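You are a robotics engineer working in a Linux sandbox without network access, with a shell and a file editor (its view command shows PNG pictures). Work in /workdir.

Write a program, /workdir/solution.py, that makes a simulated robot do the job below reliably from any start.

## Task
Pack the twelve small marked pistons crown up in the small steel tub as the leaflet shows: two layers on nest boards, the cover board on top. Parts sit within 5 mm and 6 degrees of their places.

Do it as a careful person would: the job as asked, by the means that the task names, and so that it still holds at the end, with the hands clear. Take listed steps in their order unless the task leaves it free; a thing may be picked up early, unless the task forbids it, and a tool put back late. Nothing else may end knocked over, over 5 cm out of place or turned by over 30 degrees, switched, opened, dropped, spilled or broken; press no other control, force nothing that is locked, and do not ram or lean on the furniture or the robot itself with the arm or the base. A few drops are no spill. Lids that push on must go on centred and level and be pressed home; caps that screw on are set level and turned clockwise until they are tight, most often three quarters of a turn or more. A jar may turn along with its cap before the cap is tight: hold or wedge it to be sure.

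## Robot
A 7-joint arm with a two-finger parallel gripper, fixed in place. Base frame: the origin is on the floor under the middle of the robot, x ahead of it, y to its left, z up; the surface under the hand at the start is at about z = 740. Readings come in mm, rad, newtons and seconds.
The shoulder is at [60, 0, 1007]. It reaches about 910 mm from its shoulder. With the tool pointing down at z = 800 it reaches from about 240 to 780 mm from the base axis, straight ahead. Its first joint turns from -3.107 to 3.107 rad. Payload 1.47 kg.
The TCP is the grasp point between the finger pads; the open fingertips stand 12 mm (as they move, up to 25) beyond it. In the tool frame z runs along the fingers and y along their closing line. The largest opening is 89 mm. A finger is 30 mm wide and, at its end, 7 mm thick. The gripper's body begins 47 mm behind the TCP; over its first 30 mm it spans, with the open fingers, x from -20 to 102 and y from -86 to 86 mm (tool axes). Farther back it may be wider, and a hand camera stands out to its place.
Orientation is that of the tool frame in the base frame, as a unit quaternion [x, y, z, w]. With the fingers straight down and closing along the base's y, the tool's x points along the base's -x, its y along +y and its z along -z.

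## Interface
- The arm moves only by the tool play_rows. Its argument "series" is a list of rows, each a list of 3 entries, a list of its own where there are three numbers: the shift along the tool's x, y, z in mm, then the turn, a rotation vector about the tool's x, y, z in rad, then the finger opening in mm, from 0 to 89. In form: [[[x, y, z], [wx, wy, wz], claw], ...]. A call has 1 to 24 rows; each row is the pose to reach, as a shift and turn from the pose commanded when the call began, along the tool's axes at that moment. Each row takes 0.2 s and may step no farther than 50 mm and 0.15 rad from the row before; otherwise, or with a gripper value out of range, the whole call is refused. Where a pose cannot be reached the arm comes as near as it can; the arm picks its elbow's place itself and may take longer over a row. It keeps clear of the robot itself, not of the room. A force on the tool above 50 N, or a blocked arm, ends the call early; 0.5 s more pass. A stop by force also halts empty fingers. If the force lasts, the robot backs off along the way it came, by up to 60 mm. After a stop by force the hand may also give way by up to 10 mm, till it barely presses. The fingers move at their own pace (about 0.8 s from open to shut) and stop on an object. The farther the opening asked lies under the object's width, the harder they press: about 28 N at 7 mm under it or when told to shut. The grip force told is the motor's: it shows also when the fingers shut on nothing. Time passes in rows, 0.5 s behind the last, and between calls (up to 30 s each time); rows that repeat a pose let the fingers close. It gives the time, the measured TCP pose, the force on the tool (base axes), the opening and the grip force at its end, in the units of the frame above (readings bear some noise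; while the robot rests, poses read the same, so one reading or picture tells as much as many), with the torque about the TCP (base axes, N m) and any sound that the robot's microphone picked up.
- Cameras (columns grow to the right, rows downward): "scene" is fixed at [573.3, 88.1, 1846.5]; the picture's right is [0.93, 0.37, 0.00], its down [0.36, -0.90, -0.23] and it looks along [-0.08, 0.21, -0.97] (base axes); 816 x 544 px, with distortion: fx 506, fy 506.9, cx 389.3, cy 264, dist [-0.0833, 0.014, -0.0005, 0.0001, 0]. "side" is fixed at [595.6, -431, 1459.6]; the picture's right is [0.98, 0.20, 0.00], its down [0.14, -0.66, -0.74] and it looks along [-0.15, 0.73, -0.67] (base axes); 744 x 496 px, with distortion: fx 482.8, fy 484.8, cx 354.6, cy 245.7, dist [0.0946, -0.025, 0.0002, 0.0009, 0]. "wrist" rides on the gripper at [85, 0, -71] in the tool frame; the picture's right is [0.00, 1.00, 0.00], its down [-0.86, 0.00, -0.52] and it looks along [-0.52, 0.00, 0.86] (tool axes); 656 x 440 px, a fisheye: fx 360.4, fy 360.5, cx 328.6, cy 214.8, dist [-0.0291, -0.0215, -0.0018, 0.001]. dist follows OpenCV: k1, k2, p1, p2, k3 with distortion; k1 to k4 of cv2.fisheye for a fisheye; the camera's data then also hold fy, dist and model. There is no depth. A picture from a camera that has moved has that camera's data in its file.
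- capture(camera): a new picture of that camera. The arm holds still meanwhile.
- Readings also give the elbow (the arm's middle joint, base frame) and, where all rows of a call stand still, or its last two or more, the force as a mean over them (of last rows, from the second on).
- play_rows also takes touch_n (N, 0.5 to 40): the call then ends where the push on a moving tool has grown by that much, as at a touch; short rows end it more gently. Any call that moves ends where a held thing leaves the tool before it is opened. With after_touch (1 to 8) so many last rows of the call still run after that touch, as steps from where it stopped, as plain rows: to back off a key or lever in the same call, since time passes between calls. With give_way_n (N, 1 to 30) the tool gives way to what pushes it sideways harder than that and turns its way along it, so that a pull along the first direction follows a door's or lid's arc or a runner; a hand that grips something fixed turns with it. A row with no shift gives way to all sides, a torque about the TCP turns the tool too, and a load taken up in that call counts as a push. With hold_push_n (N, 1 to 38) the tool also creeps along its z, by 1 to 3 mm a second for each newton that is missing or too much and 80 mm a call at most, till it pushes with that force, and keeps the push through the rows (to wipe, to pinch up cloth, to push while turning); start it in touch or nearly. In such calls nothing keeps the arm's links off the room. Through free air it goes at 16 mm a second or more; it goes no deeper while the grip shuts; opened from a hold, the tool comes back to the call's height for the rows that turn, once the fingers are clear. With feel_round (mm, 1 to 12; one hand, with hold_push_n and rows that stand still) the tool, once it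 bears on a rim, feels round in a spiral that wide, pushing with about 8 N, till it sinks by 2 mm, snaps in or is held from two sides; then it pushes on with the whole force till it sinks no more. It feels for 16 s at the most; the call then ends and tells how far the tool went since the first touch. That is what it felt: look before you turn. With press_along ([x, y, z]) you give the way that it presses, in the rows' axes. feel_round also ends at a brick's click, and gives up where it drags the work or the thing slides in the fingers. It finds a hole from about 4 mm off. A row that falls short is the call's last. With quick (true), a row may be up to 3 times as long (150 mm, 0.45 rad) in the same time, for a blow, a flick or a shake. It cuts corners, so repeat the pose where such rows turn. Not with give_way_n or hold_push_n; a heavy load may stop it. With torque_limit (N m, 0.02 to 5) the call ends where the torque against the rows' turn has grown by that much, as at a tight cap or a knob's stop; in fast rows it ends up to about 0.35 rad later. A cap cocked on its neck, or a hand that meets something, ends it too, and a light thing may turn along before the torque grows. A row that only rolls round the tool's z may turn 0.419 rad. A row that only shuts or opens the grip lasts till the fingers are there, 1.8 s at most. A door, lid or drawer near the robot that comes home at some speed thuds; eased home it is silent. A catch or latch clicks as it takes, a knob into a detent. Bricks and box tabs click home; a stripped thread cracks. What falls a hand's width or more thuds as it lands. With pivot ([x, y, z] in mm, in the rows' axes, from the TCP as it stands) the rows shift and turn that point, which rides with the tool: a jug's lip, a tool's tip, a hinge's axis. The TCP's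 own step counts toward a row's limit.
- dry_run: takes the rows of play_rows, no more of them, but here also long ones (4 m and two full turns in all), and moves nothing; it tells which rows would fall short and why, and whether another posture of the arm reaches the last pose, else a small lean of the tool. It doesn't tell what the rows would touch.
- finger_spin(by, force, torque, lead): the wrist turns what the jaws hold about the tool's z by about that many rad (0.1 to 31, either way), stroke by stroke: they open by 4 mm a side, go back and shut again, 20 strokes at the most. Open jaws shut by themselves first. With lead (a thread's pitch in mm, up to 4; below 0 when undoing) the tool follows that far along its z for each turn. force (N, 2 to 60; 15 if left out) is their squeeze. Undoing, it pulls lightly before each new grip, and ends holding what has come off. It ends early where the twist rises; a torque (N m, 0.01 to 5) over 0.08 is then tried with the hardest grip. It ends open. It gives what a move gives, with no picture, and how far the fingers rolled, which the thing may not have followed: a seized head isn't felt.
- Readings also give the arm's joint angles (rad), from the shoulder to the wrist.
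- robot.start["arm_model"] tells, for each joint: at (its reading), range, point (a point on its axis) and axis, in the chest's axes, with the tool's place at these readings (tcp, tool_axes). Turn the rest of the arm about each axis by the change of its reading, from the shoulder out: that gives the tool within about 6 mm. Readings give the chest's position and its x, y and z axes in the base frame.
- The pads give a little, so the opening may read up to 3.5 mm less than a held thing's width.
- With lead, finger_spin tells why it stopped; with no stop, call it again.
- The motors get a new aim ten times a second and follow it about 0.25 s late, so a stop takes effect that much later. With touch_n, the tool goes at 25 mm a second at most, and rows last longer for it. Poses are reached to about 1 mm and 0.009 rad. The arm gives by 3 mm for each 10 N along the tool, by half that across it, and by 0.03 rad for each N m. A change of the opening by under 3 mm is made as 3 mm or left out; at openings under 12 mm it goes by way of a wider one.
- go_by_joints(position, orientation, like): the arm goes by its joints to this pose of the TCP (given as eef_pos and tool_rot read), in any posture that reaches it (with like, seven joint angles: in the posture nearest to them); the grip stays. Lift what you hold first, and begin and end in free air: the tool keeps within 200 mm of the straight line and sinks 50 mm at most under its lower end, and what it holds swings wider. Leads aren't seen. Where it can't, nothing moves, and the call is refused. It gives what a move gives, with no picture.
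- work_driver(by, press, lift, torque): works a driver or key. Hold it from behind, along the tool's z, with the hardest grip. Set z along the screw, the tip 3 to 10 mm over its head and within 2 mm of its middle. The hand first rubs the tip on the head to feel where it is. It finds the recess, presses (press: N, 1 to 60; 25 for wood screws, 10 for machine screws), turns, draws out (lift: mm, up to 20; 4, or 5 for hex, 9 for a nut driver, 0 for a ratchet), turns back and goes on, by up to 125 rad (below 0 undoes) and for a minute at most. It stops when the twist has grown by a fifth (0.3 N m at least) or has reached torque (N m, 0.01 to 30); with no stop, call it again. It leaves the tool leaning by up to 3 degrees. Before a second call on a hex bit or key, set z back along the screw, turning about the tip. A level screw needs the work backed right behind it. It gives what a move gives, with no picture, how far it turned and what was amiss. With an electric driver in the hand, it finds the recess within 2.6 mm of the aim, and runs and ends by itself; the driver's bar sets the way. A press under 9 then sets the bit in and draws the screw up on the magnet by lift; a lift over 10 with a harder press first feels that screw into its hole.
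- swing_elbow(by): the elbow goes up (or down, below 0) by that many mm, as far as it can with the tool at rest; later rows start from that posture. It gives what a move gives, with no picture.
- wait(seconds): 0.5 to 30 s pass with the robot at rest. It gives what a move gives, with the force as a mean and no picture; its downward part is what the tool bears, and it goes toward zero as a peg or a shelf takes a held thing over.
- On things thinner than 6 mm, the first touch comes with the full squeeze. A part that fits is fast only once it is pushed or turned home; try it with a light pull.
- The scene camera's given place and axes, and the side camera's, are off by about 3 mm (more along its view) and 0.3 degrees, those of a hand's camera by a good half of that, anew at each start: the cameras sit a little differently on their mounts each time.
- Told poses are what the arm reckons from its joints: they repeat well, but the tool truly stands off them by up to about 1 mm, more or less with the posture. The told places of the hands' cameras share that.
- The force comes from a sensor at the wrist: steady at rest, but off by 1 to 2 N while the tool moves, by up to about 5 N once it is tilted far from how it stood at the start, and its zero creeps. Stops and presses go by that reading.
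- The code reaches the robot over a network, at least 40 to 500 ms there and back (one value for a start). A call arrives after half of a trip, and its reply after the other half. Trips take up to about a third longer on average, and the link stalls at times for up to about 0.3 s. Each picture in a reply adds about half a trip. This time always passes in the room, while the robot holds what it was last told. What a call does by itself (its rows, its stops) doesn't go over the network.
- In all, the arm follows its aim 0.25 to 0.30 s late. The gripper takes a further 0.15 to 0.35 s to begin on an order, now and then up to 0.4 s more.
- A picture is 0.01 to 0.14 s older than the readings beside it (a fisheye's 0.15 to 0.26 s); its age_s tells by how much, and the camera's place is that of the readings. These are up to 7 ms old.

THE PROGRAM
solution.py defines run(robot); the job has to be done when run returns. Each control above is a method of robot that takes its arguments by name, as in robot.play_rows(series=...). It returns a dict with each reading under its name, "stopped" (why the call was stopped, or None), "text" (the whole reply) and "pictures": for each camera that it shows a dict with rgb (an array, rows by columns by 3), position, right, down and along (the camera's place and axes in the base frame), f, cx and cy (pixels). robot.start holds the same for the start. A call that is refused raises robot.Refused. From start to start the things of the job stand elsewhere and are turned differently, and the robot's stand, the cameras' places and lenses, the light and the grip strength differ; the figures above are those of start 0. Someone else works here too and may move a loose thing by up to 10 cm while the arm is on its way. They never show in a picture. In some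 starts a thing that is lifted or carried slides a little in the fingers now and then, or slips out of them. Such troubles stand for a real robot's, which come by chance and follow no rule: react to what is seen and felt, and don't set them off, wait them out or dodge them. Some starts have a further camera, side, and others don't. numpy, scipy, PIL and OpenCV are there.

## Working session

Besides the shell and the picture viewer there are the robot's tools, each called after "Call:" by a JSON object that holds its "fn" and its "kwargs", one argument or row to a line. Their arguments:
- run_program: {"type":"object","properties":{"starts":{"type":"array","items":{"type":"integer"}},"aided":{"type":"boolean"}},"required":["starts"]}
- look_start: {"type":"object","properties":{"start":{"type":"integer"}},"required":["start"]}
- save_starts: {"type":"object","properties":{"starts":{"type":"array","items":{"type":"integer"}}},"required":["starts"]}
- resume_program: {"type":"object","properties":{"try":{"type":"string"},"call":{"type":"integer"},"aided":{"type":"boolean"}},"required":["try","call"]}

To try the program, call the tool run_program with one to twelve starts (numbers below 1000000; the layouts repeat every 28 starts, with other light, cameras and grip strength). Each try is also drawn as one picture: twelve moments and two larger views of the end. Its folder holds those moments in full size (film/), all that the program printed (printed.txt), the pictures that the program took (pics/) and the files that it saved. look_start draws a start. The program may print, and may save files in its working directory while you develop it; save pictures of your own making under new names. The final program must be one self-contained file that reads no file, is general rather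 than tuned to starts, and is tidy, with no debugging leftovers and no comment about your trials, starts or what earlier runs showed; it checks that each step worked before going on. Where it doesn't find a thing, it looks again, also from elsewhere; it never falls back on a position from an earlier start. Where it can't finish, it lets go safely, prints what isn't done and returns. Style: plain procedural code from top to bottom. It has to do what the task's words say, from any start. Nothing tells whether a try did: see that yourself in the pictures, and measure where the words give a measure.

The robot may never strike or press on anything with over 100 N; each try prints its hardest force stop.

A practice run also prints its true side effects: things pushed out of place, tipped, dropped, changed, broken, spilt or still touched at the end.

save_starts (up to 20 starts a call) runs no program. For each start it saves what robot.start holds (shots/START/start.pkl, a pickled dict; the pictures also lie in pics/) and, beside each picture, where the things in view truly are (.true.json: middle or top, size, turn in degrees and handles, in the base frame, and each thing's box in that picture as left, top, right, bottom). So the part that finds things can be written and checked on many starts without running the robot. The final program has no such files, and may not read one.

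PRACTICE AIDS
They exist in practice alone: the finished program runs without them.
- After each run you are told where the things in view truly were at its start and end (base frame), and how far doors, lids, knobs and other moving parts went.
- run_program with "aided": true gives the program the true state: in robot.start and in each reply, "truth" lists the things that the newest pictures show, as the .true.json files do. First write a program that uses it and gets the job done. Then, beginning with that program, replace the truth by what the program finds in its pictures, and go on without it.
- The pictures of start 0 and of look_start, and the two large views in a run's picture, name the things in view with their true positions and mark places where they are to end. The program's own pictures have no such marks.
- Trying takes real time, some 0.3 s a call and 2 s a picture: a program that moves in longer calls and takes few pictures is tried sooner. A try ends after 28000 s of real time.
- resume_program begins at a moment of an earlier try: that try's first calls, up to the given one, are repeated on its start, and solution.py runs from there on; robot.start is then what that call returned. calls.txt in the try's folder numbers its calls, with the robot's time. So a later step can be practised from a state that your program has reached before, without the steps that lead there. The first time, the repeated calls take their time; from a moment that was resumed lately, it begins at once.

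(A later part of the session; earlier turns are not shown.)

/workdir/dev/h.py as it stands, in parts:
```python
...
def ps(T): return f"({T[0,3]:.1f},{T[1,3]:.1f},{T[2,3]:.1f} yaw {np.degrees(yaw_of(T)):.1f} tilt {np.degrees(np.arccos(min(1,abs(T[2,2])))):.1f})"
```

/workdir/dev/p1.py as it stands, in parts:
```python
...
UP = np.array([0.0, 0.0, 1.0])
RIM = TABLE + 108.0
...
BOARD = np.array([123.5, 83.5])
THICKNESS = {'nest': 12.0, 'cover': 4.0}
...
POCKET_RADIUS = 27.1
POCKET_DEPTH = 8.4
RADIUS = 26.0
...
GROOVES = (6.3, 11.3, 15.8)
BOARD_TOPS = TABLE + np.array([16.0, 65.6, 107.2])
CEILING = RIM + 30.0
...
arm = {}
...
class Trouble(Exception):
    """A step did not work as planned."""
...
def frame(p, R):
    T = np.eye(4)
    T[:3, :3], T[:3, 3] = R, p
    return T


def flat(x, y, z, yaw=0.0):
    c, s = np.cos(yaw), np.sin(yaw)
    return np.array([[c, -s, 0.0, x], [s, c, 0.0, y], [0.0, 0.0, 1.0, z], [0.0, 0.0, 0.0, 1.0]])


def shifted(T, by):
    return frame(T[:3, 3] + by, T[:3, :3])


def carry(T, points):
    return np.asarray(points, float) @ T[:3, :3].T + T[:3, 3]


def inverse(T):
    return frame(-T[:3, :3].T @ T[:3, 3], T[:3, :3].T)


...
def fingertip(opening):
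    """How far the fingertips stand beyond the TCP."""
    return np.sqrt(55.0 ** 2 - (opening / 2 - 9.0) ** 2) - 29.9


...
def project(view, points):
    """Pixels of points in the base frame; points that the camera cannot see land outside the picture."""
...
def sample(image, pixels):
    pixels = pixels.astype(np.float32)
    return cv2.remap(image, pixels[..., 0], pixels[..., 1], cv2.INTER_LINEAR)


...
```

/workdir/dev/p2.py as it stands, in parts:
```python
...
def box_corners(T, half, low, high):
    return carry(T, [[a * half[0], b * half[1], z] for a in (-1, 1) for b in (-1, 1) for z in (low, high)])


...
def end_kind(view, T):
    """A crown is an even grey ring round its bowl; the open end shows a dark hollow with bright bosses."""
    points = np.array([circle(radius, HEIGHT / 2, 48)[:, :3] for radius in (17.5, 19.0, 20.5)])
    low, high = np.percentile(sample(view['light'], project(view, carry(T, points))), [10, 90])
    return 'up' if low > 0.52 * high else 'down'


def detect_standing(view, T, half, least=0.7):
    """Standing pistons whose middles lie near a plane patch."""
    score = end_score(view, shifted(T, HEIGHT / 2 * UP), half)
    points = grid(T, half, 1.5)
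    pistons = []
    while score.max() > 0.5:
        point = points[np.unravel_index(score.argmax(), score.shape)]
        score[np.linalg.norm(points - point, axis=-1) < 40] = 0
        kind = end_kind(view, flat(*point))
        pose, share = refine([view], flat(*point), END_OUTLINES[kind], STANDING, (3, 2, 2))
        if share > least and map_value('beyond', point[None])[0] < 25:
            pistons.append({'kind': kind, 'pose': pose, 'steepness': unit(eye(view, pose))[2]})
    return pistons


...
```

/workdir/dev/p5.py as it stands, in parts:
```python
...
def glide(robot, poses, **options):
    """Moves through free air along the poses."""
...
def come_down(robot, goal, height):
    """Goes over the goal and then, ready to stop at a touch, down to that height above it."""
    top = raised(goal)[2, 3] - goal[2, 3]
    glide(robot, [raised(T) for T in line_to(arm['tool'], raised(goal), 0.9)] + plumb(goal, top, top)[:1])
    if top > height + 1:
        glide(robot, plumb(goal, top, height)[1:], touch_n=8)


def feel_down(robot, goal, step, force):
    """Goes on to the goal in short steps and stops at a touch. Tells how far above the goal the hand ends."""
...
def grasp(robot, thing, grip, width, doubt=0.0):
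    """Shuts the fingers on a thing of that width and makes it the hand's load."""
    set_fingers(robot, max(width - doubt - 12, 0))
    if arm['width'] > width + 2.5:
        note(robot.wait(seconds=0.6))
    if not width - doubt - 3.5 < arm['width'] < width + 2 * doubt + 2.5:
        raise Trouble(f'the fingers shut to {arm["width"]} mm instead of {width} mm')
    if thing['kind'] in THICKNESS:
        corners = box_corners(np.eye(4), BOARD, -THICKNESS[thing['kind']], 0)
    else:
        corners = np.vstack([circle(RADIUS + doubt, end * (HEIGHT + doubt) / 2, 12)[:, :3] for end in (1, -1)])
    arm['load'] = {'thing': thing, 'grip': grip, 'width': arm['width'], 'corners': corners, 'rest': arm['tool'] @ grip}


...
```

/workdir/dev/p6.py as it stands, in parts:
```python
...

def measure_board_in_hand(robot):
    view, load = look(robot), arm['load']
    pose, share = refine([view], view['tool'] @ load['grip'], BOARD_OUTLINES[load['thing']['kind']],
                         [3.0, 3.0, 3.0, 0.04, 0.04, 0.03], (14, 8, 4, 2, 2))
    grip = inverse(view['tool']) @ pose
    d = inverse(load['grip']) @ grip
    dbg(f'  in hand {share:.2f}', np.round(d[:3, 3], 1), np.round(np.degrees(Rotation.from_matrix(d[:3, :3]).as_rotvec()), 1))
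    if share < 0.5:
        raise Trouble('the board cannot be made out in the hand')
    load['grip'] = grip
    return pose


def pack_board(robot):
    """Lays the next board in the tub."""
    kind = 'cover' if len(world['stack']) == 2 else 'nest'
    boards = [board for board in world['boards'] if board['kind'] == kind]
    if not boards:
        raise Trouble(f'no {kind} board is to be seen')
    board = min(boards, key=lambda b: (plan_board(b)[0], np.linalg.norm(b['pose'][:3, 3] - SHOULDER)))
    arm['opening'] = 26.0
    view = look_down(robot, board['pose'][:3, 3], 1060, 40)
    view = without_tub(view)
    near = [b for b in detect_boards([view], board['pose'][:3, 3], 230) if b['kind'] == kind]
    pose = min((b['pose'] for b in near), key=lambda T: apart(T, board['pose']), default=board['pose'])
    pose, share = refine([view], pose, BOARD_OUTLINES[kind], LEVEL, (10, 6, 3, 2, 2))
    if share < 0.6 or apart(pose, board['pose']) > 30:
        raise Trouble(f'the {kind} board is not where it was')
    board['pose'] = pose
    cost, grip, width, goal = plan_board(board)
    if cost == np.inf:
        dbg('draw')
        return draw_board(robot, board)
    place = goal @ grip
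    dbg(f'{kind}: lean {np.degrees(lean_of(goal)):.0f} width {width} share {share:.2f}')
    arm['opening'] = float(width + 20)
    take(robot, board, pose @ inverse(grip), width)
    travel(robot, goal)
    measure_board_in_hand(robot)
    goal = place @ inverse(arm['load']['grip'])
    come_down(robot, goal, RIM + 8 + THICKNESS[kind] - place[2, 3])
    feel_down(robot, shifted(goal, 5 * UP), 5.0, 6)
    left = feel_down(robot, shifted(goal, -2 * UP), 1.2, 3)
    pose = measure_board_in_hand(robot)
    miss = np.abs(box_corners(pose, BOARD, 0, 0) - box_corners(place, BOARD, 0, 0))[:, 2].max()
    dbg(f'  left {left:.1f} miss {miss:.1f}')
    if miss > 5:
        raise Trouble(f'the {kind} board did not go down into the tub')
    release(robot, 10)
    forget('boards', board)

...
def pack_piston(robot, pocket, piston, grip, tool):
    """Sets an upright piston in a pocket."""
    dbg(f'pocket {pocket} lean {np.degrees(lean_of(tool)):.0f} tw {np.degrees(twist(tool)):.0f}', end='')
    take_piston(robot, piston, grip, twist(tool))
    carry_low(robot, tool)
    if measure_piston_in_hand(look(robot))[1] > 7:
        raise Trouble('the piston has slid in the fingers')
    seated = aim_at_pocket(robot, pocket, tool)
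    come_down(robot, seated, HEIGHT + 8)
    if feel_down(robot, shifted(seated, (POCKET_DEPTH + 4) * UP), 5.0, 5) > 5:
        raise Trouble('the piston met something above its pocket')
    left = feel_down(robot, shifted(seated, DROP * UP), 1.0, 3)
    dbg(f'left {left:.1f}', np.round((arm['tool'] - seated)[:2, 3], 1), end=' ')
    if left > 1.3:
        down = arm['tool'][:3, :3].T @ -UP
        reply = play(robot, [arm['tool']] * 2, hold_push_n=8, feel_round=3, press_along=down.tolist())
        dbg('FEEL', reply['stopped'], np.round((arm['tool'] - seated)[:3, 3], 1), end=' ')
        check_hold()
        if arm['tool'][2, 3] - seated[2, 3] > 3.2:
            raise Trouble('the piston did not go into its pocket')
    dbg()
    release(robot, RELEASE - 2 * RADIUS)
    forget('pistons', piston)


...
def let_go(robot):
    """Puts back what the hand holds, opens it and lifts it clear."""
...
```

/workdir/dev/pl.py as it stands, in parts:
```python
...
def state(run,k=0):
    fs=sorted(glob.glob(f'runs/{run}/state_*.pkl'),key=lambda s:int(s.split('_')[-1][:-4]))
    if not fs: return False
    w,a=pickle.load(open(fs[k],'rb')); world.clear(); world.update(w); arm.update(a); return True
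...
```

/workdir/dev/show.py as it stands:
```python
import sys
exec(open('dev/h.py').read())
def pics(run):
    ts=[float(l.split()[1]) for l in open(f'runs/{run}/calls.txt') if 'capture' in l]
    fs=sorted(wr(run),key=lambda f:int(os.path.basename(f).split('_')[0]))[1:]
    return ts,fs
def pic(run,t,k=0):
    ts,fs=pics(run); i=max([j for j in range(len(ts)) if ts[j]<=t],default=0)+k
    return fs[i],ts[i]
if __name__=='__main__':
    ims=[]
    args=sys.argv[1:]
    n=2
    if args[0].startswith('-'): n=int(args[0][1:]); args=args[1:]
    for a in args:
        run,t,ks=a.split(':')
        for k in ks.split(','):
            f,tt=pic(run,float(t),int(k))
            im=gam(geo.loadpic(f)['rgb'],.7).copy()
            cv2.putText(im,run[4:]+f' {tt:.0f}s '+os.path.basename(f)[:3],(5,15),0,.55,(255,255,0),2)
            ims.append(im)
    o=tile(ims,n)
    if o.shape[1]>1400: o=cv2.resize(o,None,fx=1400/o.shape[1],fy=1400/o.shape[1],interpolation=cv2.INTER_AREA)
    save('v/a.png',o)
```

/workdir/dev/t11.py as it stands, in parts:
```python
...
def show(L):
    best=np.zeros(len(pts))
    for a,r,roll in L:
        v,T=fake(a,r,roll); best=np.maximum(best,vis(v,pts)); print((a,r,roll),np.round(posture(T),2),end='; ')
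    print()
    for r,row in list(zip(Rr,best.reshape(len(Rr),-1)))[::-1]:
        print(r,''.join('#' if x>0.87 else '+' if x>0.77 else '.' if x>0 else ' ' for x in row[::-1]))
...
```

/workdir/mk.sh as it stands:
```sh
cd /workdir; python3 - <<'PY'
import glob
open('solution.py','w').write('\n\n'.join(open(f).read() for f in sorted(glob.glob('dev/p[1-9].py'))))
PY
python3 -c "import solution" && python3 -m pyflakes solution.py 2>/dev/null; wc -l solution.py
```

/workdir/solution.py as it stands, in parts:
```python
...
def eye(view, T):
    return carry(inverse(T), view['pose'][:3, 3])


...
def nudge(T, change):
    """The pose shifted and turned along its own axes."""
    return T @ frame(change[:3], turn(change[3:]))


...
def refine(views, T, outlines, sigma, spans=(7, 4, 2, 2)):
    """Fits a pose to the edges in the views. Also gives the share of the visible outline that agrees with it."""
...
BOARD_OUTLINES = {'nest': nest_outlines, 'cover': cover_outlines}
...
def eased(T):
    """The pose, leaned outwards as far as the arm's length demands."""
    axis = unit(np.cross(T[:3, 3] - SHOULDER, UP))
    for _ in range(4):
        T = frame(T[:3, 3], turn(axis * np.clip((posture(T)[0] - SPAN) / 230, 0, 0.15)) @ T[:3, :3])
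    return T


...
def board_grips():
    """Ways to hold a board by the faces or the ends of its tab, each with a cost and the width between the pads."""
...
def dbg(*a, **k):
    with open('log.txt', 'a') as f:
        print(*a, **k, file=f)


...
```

```bash
cd /workdir && python3 - <<'E'
p=open('dev/p1.py').read()
p=p.replace("POCKET_DEPTH = 8.4","POCKET_DEPTH = 9.0").replace("[16.0, 65.6, 107.2]","[16.0, 65.0, 106.0]")
open('dev/p1.py','w').write(p)
p=open('dev/p2.py').read()
old=p[p.index("    low, high = np.percentile(sample(view['light']"):p.index("def detect_standing")]
new='''    ring = np.log(sample(view['light'], project(view, carry(T, points))).mean(0) + 3)
    return 'up' if np.linalg.norm(np.fft.rfft(ring)[2:9]) / len(ring) < 0.135 else 'down'


'''
p=p.replace(old,new)
open('dev/p2.py','w').write(p)
p=open('dev/p5.py').read()
p=p.replace("corners = box_corners(np.eye(4), BOARD, -THICKNESS[thing['kind']], 0)","corners = box_corners(np.eye(4), BOARD, -THICKNESS[thing['kind']] - 20, 0)")
open('dev/p5.py','w').write(p)
p=open('dev/p6.py').read()
old=p[p.index("def measure_board_in_hand"):p.index("def pack_board")]
new='''def measure_board_in_hand(robot):
    """Finds how the fingers hold the board now, even if it has swung between them, and gives its pose."""
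    view, load, best = look(robot), arm['load'], (None, 0.0)
    pivot = frame([0, 0, fingertip(arm['width']) - 10], np.eye(3))
    for swing in (0.0, 0.15, -0.15, 0.3, -0.3, 0.45, -0.45):
        if best[1] < 0.65:
            start = view['tool'] @ nudge(pivot, [0, 0, 0, 0, swing, 0]) @ inverse(pivot) @ load['grip']
            fit = refine([view], start, BOARD_OUTLINES[load['thing']['kind']],
                         [3.0, 3.0, 3.0, 0.04, 0.04, 0.03], (14, 8, 4, 2, 2))
            best = max(best, fit, key=lambda option: option[1])
    pose, share = best
    if share < 0.5:
        load['corners'] = box_corners(np.eye(4), BOARD, -85, 0)
        raise Trouble('the board cannot be made out in the hand')
    d = inverse(view['tool'] @ load['grip']) @ pose
    dbg(f'  in hand {share:.2f}', np.round(d[:3, 3], 1), np.round(np.degrees(Rotation.from_matrix(d[:3, :3]).as_rotvec()), 1))
    load['grip'] = inverse(view['tool']) @ pose
    return pose


def enter_tub(robot, place):
    """Dips the held board into the tub; where it bears on the rim, lifts it and shifts it away. Gives the tool's goal."""
    mouth = RIM + THICKNESS[arm['load']['thing']['kind']] - place[2, 3]
    for _ in range(6):
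        measure_board_in_hand(robot)
        goal = place @ inverse(arm['load']['grip'])
        come_down(robot, goal, mouth + 5)
        free = np.array(robot.wait(seconds=0.5)['moment'])
        glide(robot, [eased(shifted(goal, (mouth + h) * UP)) for h in (2, -1, -4)])
        reply = robot.wait(seconds=0.5)
        x, y, _ = (reply['moment'] - free) @ place[:3, :3]
        dbg(f'  dip {-y:.3f} {x:.3f}', reply['force'], free)
        if np.hypot(x, y) < 0.06:
            return goal
        side = np.array([-y, x]) / BOARD
        place = place @ flat(*(-1.5 * side / np.abs(side).max()), 0)
        glide(robot, [shifted(arm['tool'], 10 * UP)])
    raise Trouble('a board keeps catching on the rim of the tub')


'''
p=p.replace(old,new)
old=p[p.index("    measure_board_in_hand(robot)\n    goal = place @ inverse(arm['load']['grip'])\n    come_down(robot, goal, RIM + 8"):p.index("    left = feel_down(robot, shifted(goal, -2 * UP), 1.2, 3)")]
new='''    goal = enter_tub(robot, place)
    if arm['tool'][2, 3] > goal[2, 3] + 8 and feel_down(robot, shifted(goal, 5 * UP), 5.0, 6) > 5:
        measure_board_in_hand(robot)
        raise Trouble(f'the {kind} board met something on its way down')
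'''
p=p.replace(old,new)
p=p.replace("if arm['tool'][2, 3] - seated[2, 3] > 3.2:","if arm['tool'][2, 3] - seated[2, 3] > 3.8:")
open('dev/p6.py','w').write(p)
E
sh mk.sh; cat >> solution.py <<'E'


_enter = enter_tub
def enter_tub(robot, place):
    for off in [(0,0),(4,0),(-4,0),(0,4),(0,-4),(3.5,3.5),(-3,1),(1,-3),(0,0)]:
        dbg('OFFSET',off)
        try:
            goal=_enter(robot, place @ flat(*off,0))
            dbg('  ended', np.round((inverse(place) @ goal @ arm['load']['grip'])[:2,3],1))
        except Trouble as e: dbg(e)
        glide(robot,[shifted(arm['tool'],20*UP)])
    raise SystemExit
_r2=run
def run(robot):
    try: _r2(robot)
    except SystemExit: let_go(robot)
E
python3 - <<'E'
exec(open('dev/show.py').read().split("if __name__")[0])
exec(open('dev/pl.py').read().split("if __name__")[0].split('\n',1)[1])
state('019_start63')
f,t=pic('019_start63',87); v=load(f,6)
look=lambda r:v
arm['width']=6
arm['load']={'thing':{'kind':'nest'},'grip':board_grips()[0][1]}
print(ps(measure_board_in_hand(None)))
E
```

```text
1719 solution.py
  in hand 0.79 [-1.6  0.6 -1.6] [ 0.2 20.6  0.1]
(552.5,390.6,798.1 yaw 120.5 tilt 20.5)
```

Call:
{"fn": "run_program", "kwargs": {
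  "starts": [63,52]
}}

```text
start 63: the program ran to its end; ended at 272 s after 189 calls; force stops 0; side effects: none; picture: runs/020_start63/film.png
truly, at the start (base frame, mm): small steel tub middle [549.0, 395.0, 794.0], turned -60.0 degrees; nest board middle [315.0, 590.0, 758.0], turned -48.0 degrees; small marked piston middle [134.0, 519.0, 763.0], turned -56.0 degrees; small marked piston middle [191.0, 462.0, 763.0], turned 19.0 degrees; small marked piston middle [269.0, 400.0, 763.0], turned 42.0 degrees; small marked piston middle [70.0, 453.0, 763.0], turned 100.0 degrees; small marked piston middle [117.0, 386.0, 763.0], turned 140.0 degrees; small marked piston middle [195.0, 336.0, 763.0], turned -167.0 degrees; nest board middle [752.0, 162.0, 758.0], turned -56.0 degrees; small marked piston middle [535.0, 118.0, 763.0], turned 37.0 degrees; small marked piston middle [604.0, 48.0, 763.0], turned 82.0 degrees; small marked piston middle [660.0, -8.0, 763.0], turned 129.0 degrees; small marked piston middle [456.0, 45.0, 763.0], turned 176.0 degrees; small marked piston middle [522.0, -16.0, 763.0], turned -111.0 degrees; small marked piston middle [605.0, -78.0, 763.0], turned 71.0 degrees; cover board middle [359.0, 229.0, 754.0], turned 137.0 degrees
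truly, at the end (base frame, mm): small steel tub middle [549.0, 395.0, 794.0], turned -60.0 degrees; nest board middle [316.0, 589.0, 758.0], turned -48.0 degrees; small marked piston middle [134.0, 519.0, 763.0], turned -56.0 degrees; small marked piston middle [191.0, 462.0, 763.0], turned 19.0 degrees; small marked piston middle [269.0, 400.0, 763.0], turned 42.0 degrees; small marked piston middle [70.0, 453.0, 763.0], turned 100.0 degrees; small marked piston middle [117.0, 386.0, 763.0], turned 140.0 degrees; small marked piston middle [195.0, 336.0, 763.0], turned -167.0 degrees; nest board middle [752.0, 162.0, 758.0], turned -56.0 degrees; small marked piston middle [535.0, 118.0, 763.0], turned 37.0 degrees; small marked piston middle [604.0, 48.0, 763.0], turned 82.0 degrees; small marked piston middle [660.0, -8.0, 763.0], turned 129.0 degrees; small marked piston middle [456.0, 45.0, 763.0], turned 176.0 degrees; small marked piston middle [522.0, -16.0, 763.0], turned -111.0 degrees; small marked piston middle [605.0, -78.0, 763.0], turned 71.0 degrees; cover board middle [359.0, 229.0, 754.0], turned 137.0 degrees

start 52: the program ran to its end; ended at 246 s after 161 calls; force stops 0; side effects: none; picture: runs/020_start52/film.png
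truly, at the start (base frame, mm): 
truly, at the end (base frame, mm):
```

```bash
cd /workdir && for s in 63 52; do cat runs/020_start$s/log.txt; done; sh mk.sh
```

```text
tub 0.78 0.82 3 loose boards and ududuuuduuud in 5 views
nest: lean 0 width 6.0 share 0.99
OFFSET (0, 0)
  in hand 0.85 [ 2.3  0.1 -1. ] [ 0.4 -0.1 -0.4]
  dip 0.004 -0.014 [0.0, 0.1, -0.4] [-0.03  0.01  0.01]
  ended [-0.  0.]
OFFSET (4, 0)
  in hand 0.86 [-0. -0. -0.] [ 0.  0. -0.]
  dip 0.399 0.125 [-0.2, -0.9, 3.0] [ 0.01 -0.05  0.01]
  in hand 0.84 [0.  0.1 0. ] [ 0.3 -0.2  0.1]
  dip -0.016 0.032 [0.0, -0.1, -0.2] [ 0.05 -0.02  0.01]
  ended [ 2.5 -0.7]
OFFSET (-4, 0)
  in hand 0.86 [-0.  -0.1 -0. ] [-0.2  0.  -0.1]
  dip -0.360 0.039 [-0.6, 0.0, 3.1] [0.   0.03 0.01]
  in hand 0.84 [-0.   0.1  0. ] [ 0.4  0.1 -0. ]
  dip -0.442 0.156 [-0.7, 0.2, 3.5] [ 0.   -0.04  0.  ]
  in hand 0.84 [-0.  0. -0.] [0.1 0.3 0. ]
  dip 0.004 -0.014 [0.0, -0.3, -0.4] [0.02 0.02 0.01]
  ended [-1. -1.]
OFFSET (0, 4)
  in hand 0.85 [-0.  -0.1 -0. ] [-0.4  0.   0. ]
  dip 0.075 0.304 [0.7, 0.4, 3.8] [0.   0.01 0.  ]
  in hand 0.83 [0.1 0.1 0. ] [ 0.4 -0.1  0. ]
  dip -0.024 -0.021 [1.2, 0.1, -0.3] [ 0.04  0.01 -0.01]
  ended [-0.3  2.5]
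OFFSET (0, -4)
  in hand 0.86 [-0.  -0.2 -0.1] [-0.6  0.  -0.1]
  dip -0.148 -0.191 [-0.5, -0.7, 2.9] [0.03 0.   0.  ]
  in hand 0.84 [-0.  -0.1  0. ] [-0.5  0.1  0.1]
  dip -0.024 -0.276 [-0.5, 0.6, 2.9] [-0.02  0.01  0.01]
  in hand 0.84 [-0. -0.  0.] [-0.  0.  0.]
  dip -0.025 -0.043 [-0.2, 0.0, -0.2] [0.01 0.02 0.  ]
  ended [ 0.9 -1. ]
OFFSET (3.5, 3.5)
  in hand 0.84 [0.  0.1 0. ] [ 0.4 -0.   0. ]
  dip -0.079 0.082 [-1.0, 0.0, 5.4] [-0.01  0.01  0.01]
  in hand 0.84 [-0.   0.1  0. ] [ 0.6  0.1 -0. ]
  dip 0.435 0.127 [0.3, -0.6, 3.2] [-0.04  0.    0.01]
  in hand 0.84 [ 0. -0.  0.] [-0.  -0.3 -0. ]
  dip -0.022 0.002 [0.1, -0.6, -0.6] [-0.03  0.    0.01]
  ended [3.  1.4]
OFFSET (-3, 1)
  in hand 0.85 [-0.  -0.1 -0. ] [-0.3  0.   0. ]
  dip -0.431 0.115 [-1.1, 0.2, 3.2] [ 0.01  0.   -0.01]
  in hand 0.85 [-0.   0.1  0. ] [ 0.1  0.3 -0.1]
  dip 0.056 0.036 [-0.7, 0.9, -0.6] [-0.01 -0.03  0.01]
  in hand 0.85 [-0. -0. -0.] [-0.   0.2 -0. ]
  dip -0.387 0.170 [-0.2, 0.8, 2.4] [0.01 0.01 0.01]
  in hand 0.85 [-0.   0.1 -0. ] [0.3 0.2 0.1]
  dip -0.421 0.074 [-0.8, 0.0, 3.2] [0.02 0.04 0.01]
  in hand 0.84 [-0. -0. -0.] [-0.   0.2 -0. ]
  dip 0.038 0.024 [-0.4, -0.3, -0.4] [ 0.01 -0.03  0.  ]
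  ended [ 0.  -2.4]
OFFSET (1, -3)
  in hand 0.85 [ 0.  -0.1 -0. ] [-0.3  0.  -0. ]
  dip 0.050 -0.250 [-0.8, -0.2, 2.8] [-0.02 -0.04  0.01]
  in hand 0.86 [ 0.  -0.2  0. ] [-0.7 -0.1  0. ]
  dip -0.000 0.000 [0.1, 0.0, -0.6] [0.   0.02 0.  ]
  ended [ 0.8 -1.5]
OFFSET (0, 0)
  in hand 0.85 [-0.   0.1 -0. ] [ 0.3  0.  -0. ]
  dip -0.011 0.041 [0.0, 0.3, -0.4] [-0.02  0.    0.  ]
  ended [0. 0.]
tub 0.84 0.83 3 loose boards and dduuuuuuduud in 5 views
nest: lean 16 width 30.0 share 1.00
OFFSET (0, 0)
  in hand 0.74 [ 0.5 -0.5 -1.2] [0.  0.2 0. ]
  dip -0.016 -0.042 [-0.1, 0.2, -0.6] [-0.05  0.04 -0.02]
  ended [0. 0.]
OFFSET (4, 0)
  in hand 0.73 [ 0.  0. -0.] [0.  0.1 0. ]
  dip 0.367 -0.020 [0.8, -0.7, 2.7] [-0.05  0.01 -0.03]
  in hand 0.75 [ 0.1  0.1 -0. ] [-0.  -0.5  0. ]
  dip 0.343 0.067 [0.4, 0.0, 2.7] [-0.01  0.03 -0.03]
  in hand 0.75 [0.  0.1 0. ] [0.2 0.  0. ]
  dip -0.007 -0.007 [-0.1, 0.2, -0.5] [-0.04  0.01 -0.03]
  ended [ 1.  -0.3]
OFFSET (-4, 0)
  in hand 0.74 [-0.  -0.1  0.1] [-0.1  0.1  0. ]
  dip -0.432 0.002 [-0.5, 0.0, 3.1] [-0.03  0.03 -0.03]
  in hand 0.76 [-0.2  0.1  0.1] [ 0.4  0.8 -0.1]
  dip -0.007 -0.007 [0.1, 0.3, -0.6] [-0.05  0.03 -0.03]
  ended [-2.5 -0. ]
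OFFSET (0, 4)
  in hand 0.77 [-0. -0.  0.] [-0. -0.  0.]
  dip 0.064 0.138 [1.0, 0.8, 1.8] [-0.04  0.03 -0.03]
  in hand 0.76 [-0.   0.5  0.1] [2.5 0.1 0.1]
  dip 0.009 0.035 [0.3, 0.1, -0.3] [-0.02  0.04 -0.03]
  ended [-0.5  2.5]
OFFSET (0, -4)
  in hand 0.73 [ 0.  -0.1  0.1] [-0.1 -0.  -0. ]
  dip -0.123 -0.178 [-0.5, 0.0, 1.7] [-0.04  0.04 -0.03]
  in hand 0.80 [ 0.  -0.4 -0.2] [-2.6  0.1 -0.1]
  dip -0.014 0.001 [0.1, 0.1, -0.5] [-0.02  0.04 -0.03]
  ended [ 0.7 -2.5]
OFFSET (3.5, 3.5)
  in hand 0.78 [-0. -0.  0.] [0. 0. 0.]
  dip -0.149 0.135 [-0.9, -1.0, 5.6] [-0.03  0.02 -0.03]
  in hand 0.76 [-0.   0.1  0. ] [ 0.3 -0.1 -0. ]
  dip 0.374 -0.027 [1.1, 0.1, 2.9] [-0.03  0.02 -0.03]
  in hand 0.79 [0.1 0.1 0.1] [ 0.4 -0.3  0. ]
  dip 0.412 0.021 [0.5, 0.3, 3.1] [-0.05  0.02 -0.04]
  in hand 0.82 [ 0.   0.1 -0. ] [ 0.3 -0.2 -0. ]
  dip -0.016 -0.027 [0.9, 0.5, -0.8] [-0.05  0.02 -0.04]
  ended [1.6 2. ]
OFFSET (-3, 1)
  in hand 0.76 [ 0.  -0.1  0.1] [0.1 0.2 0. ]
  dip -0.401 0.043 [-0.8, 0.4, 2.9] [-0.06  0.04 -0.04]
  in hand 0.87 [-0.   0.1 -0.1] [ 0.2  0.  -0.1]
  dip -0.030 -0.027 [0.1, 0.2, -0.3] [-0.05  0.06 -0.03]
  ended [-1.5  0.8]
OFFSET (1, -3)
  in hand 0.84 [ 0.  0. -0.] [0.  0.1 0. ]
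  dip 0.007 0.007 [0.0, 0.0, -0.5] [-0.04  0.02 -0.05]
  ended [ 1. -3.]
OFFSET (0, 0)
  in hand 0.85 [-0.  0.  0.] [-0. -0. -0.]
  dip -0.008 -0.021 [-0.2, 0.2, -0.4] [-0.06  0.02 -0.04]
  ended [-0.  0.]
1719 solution.py
```

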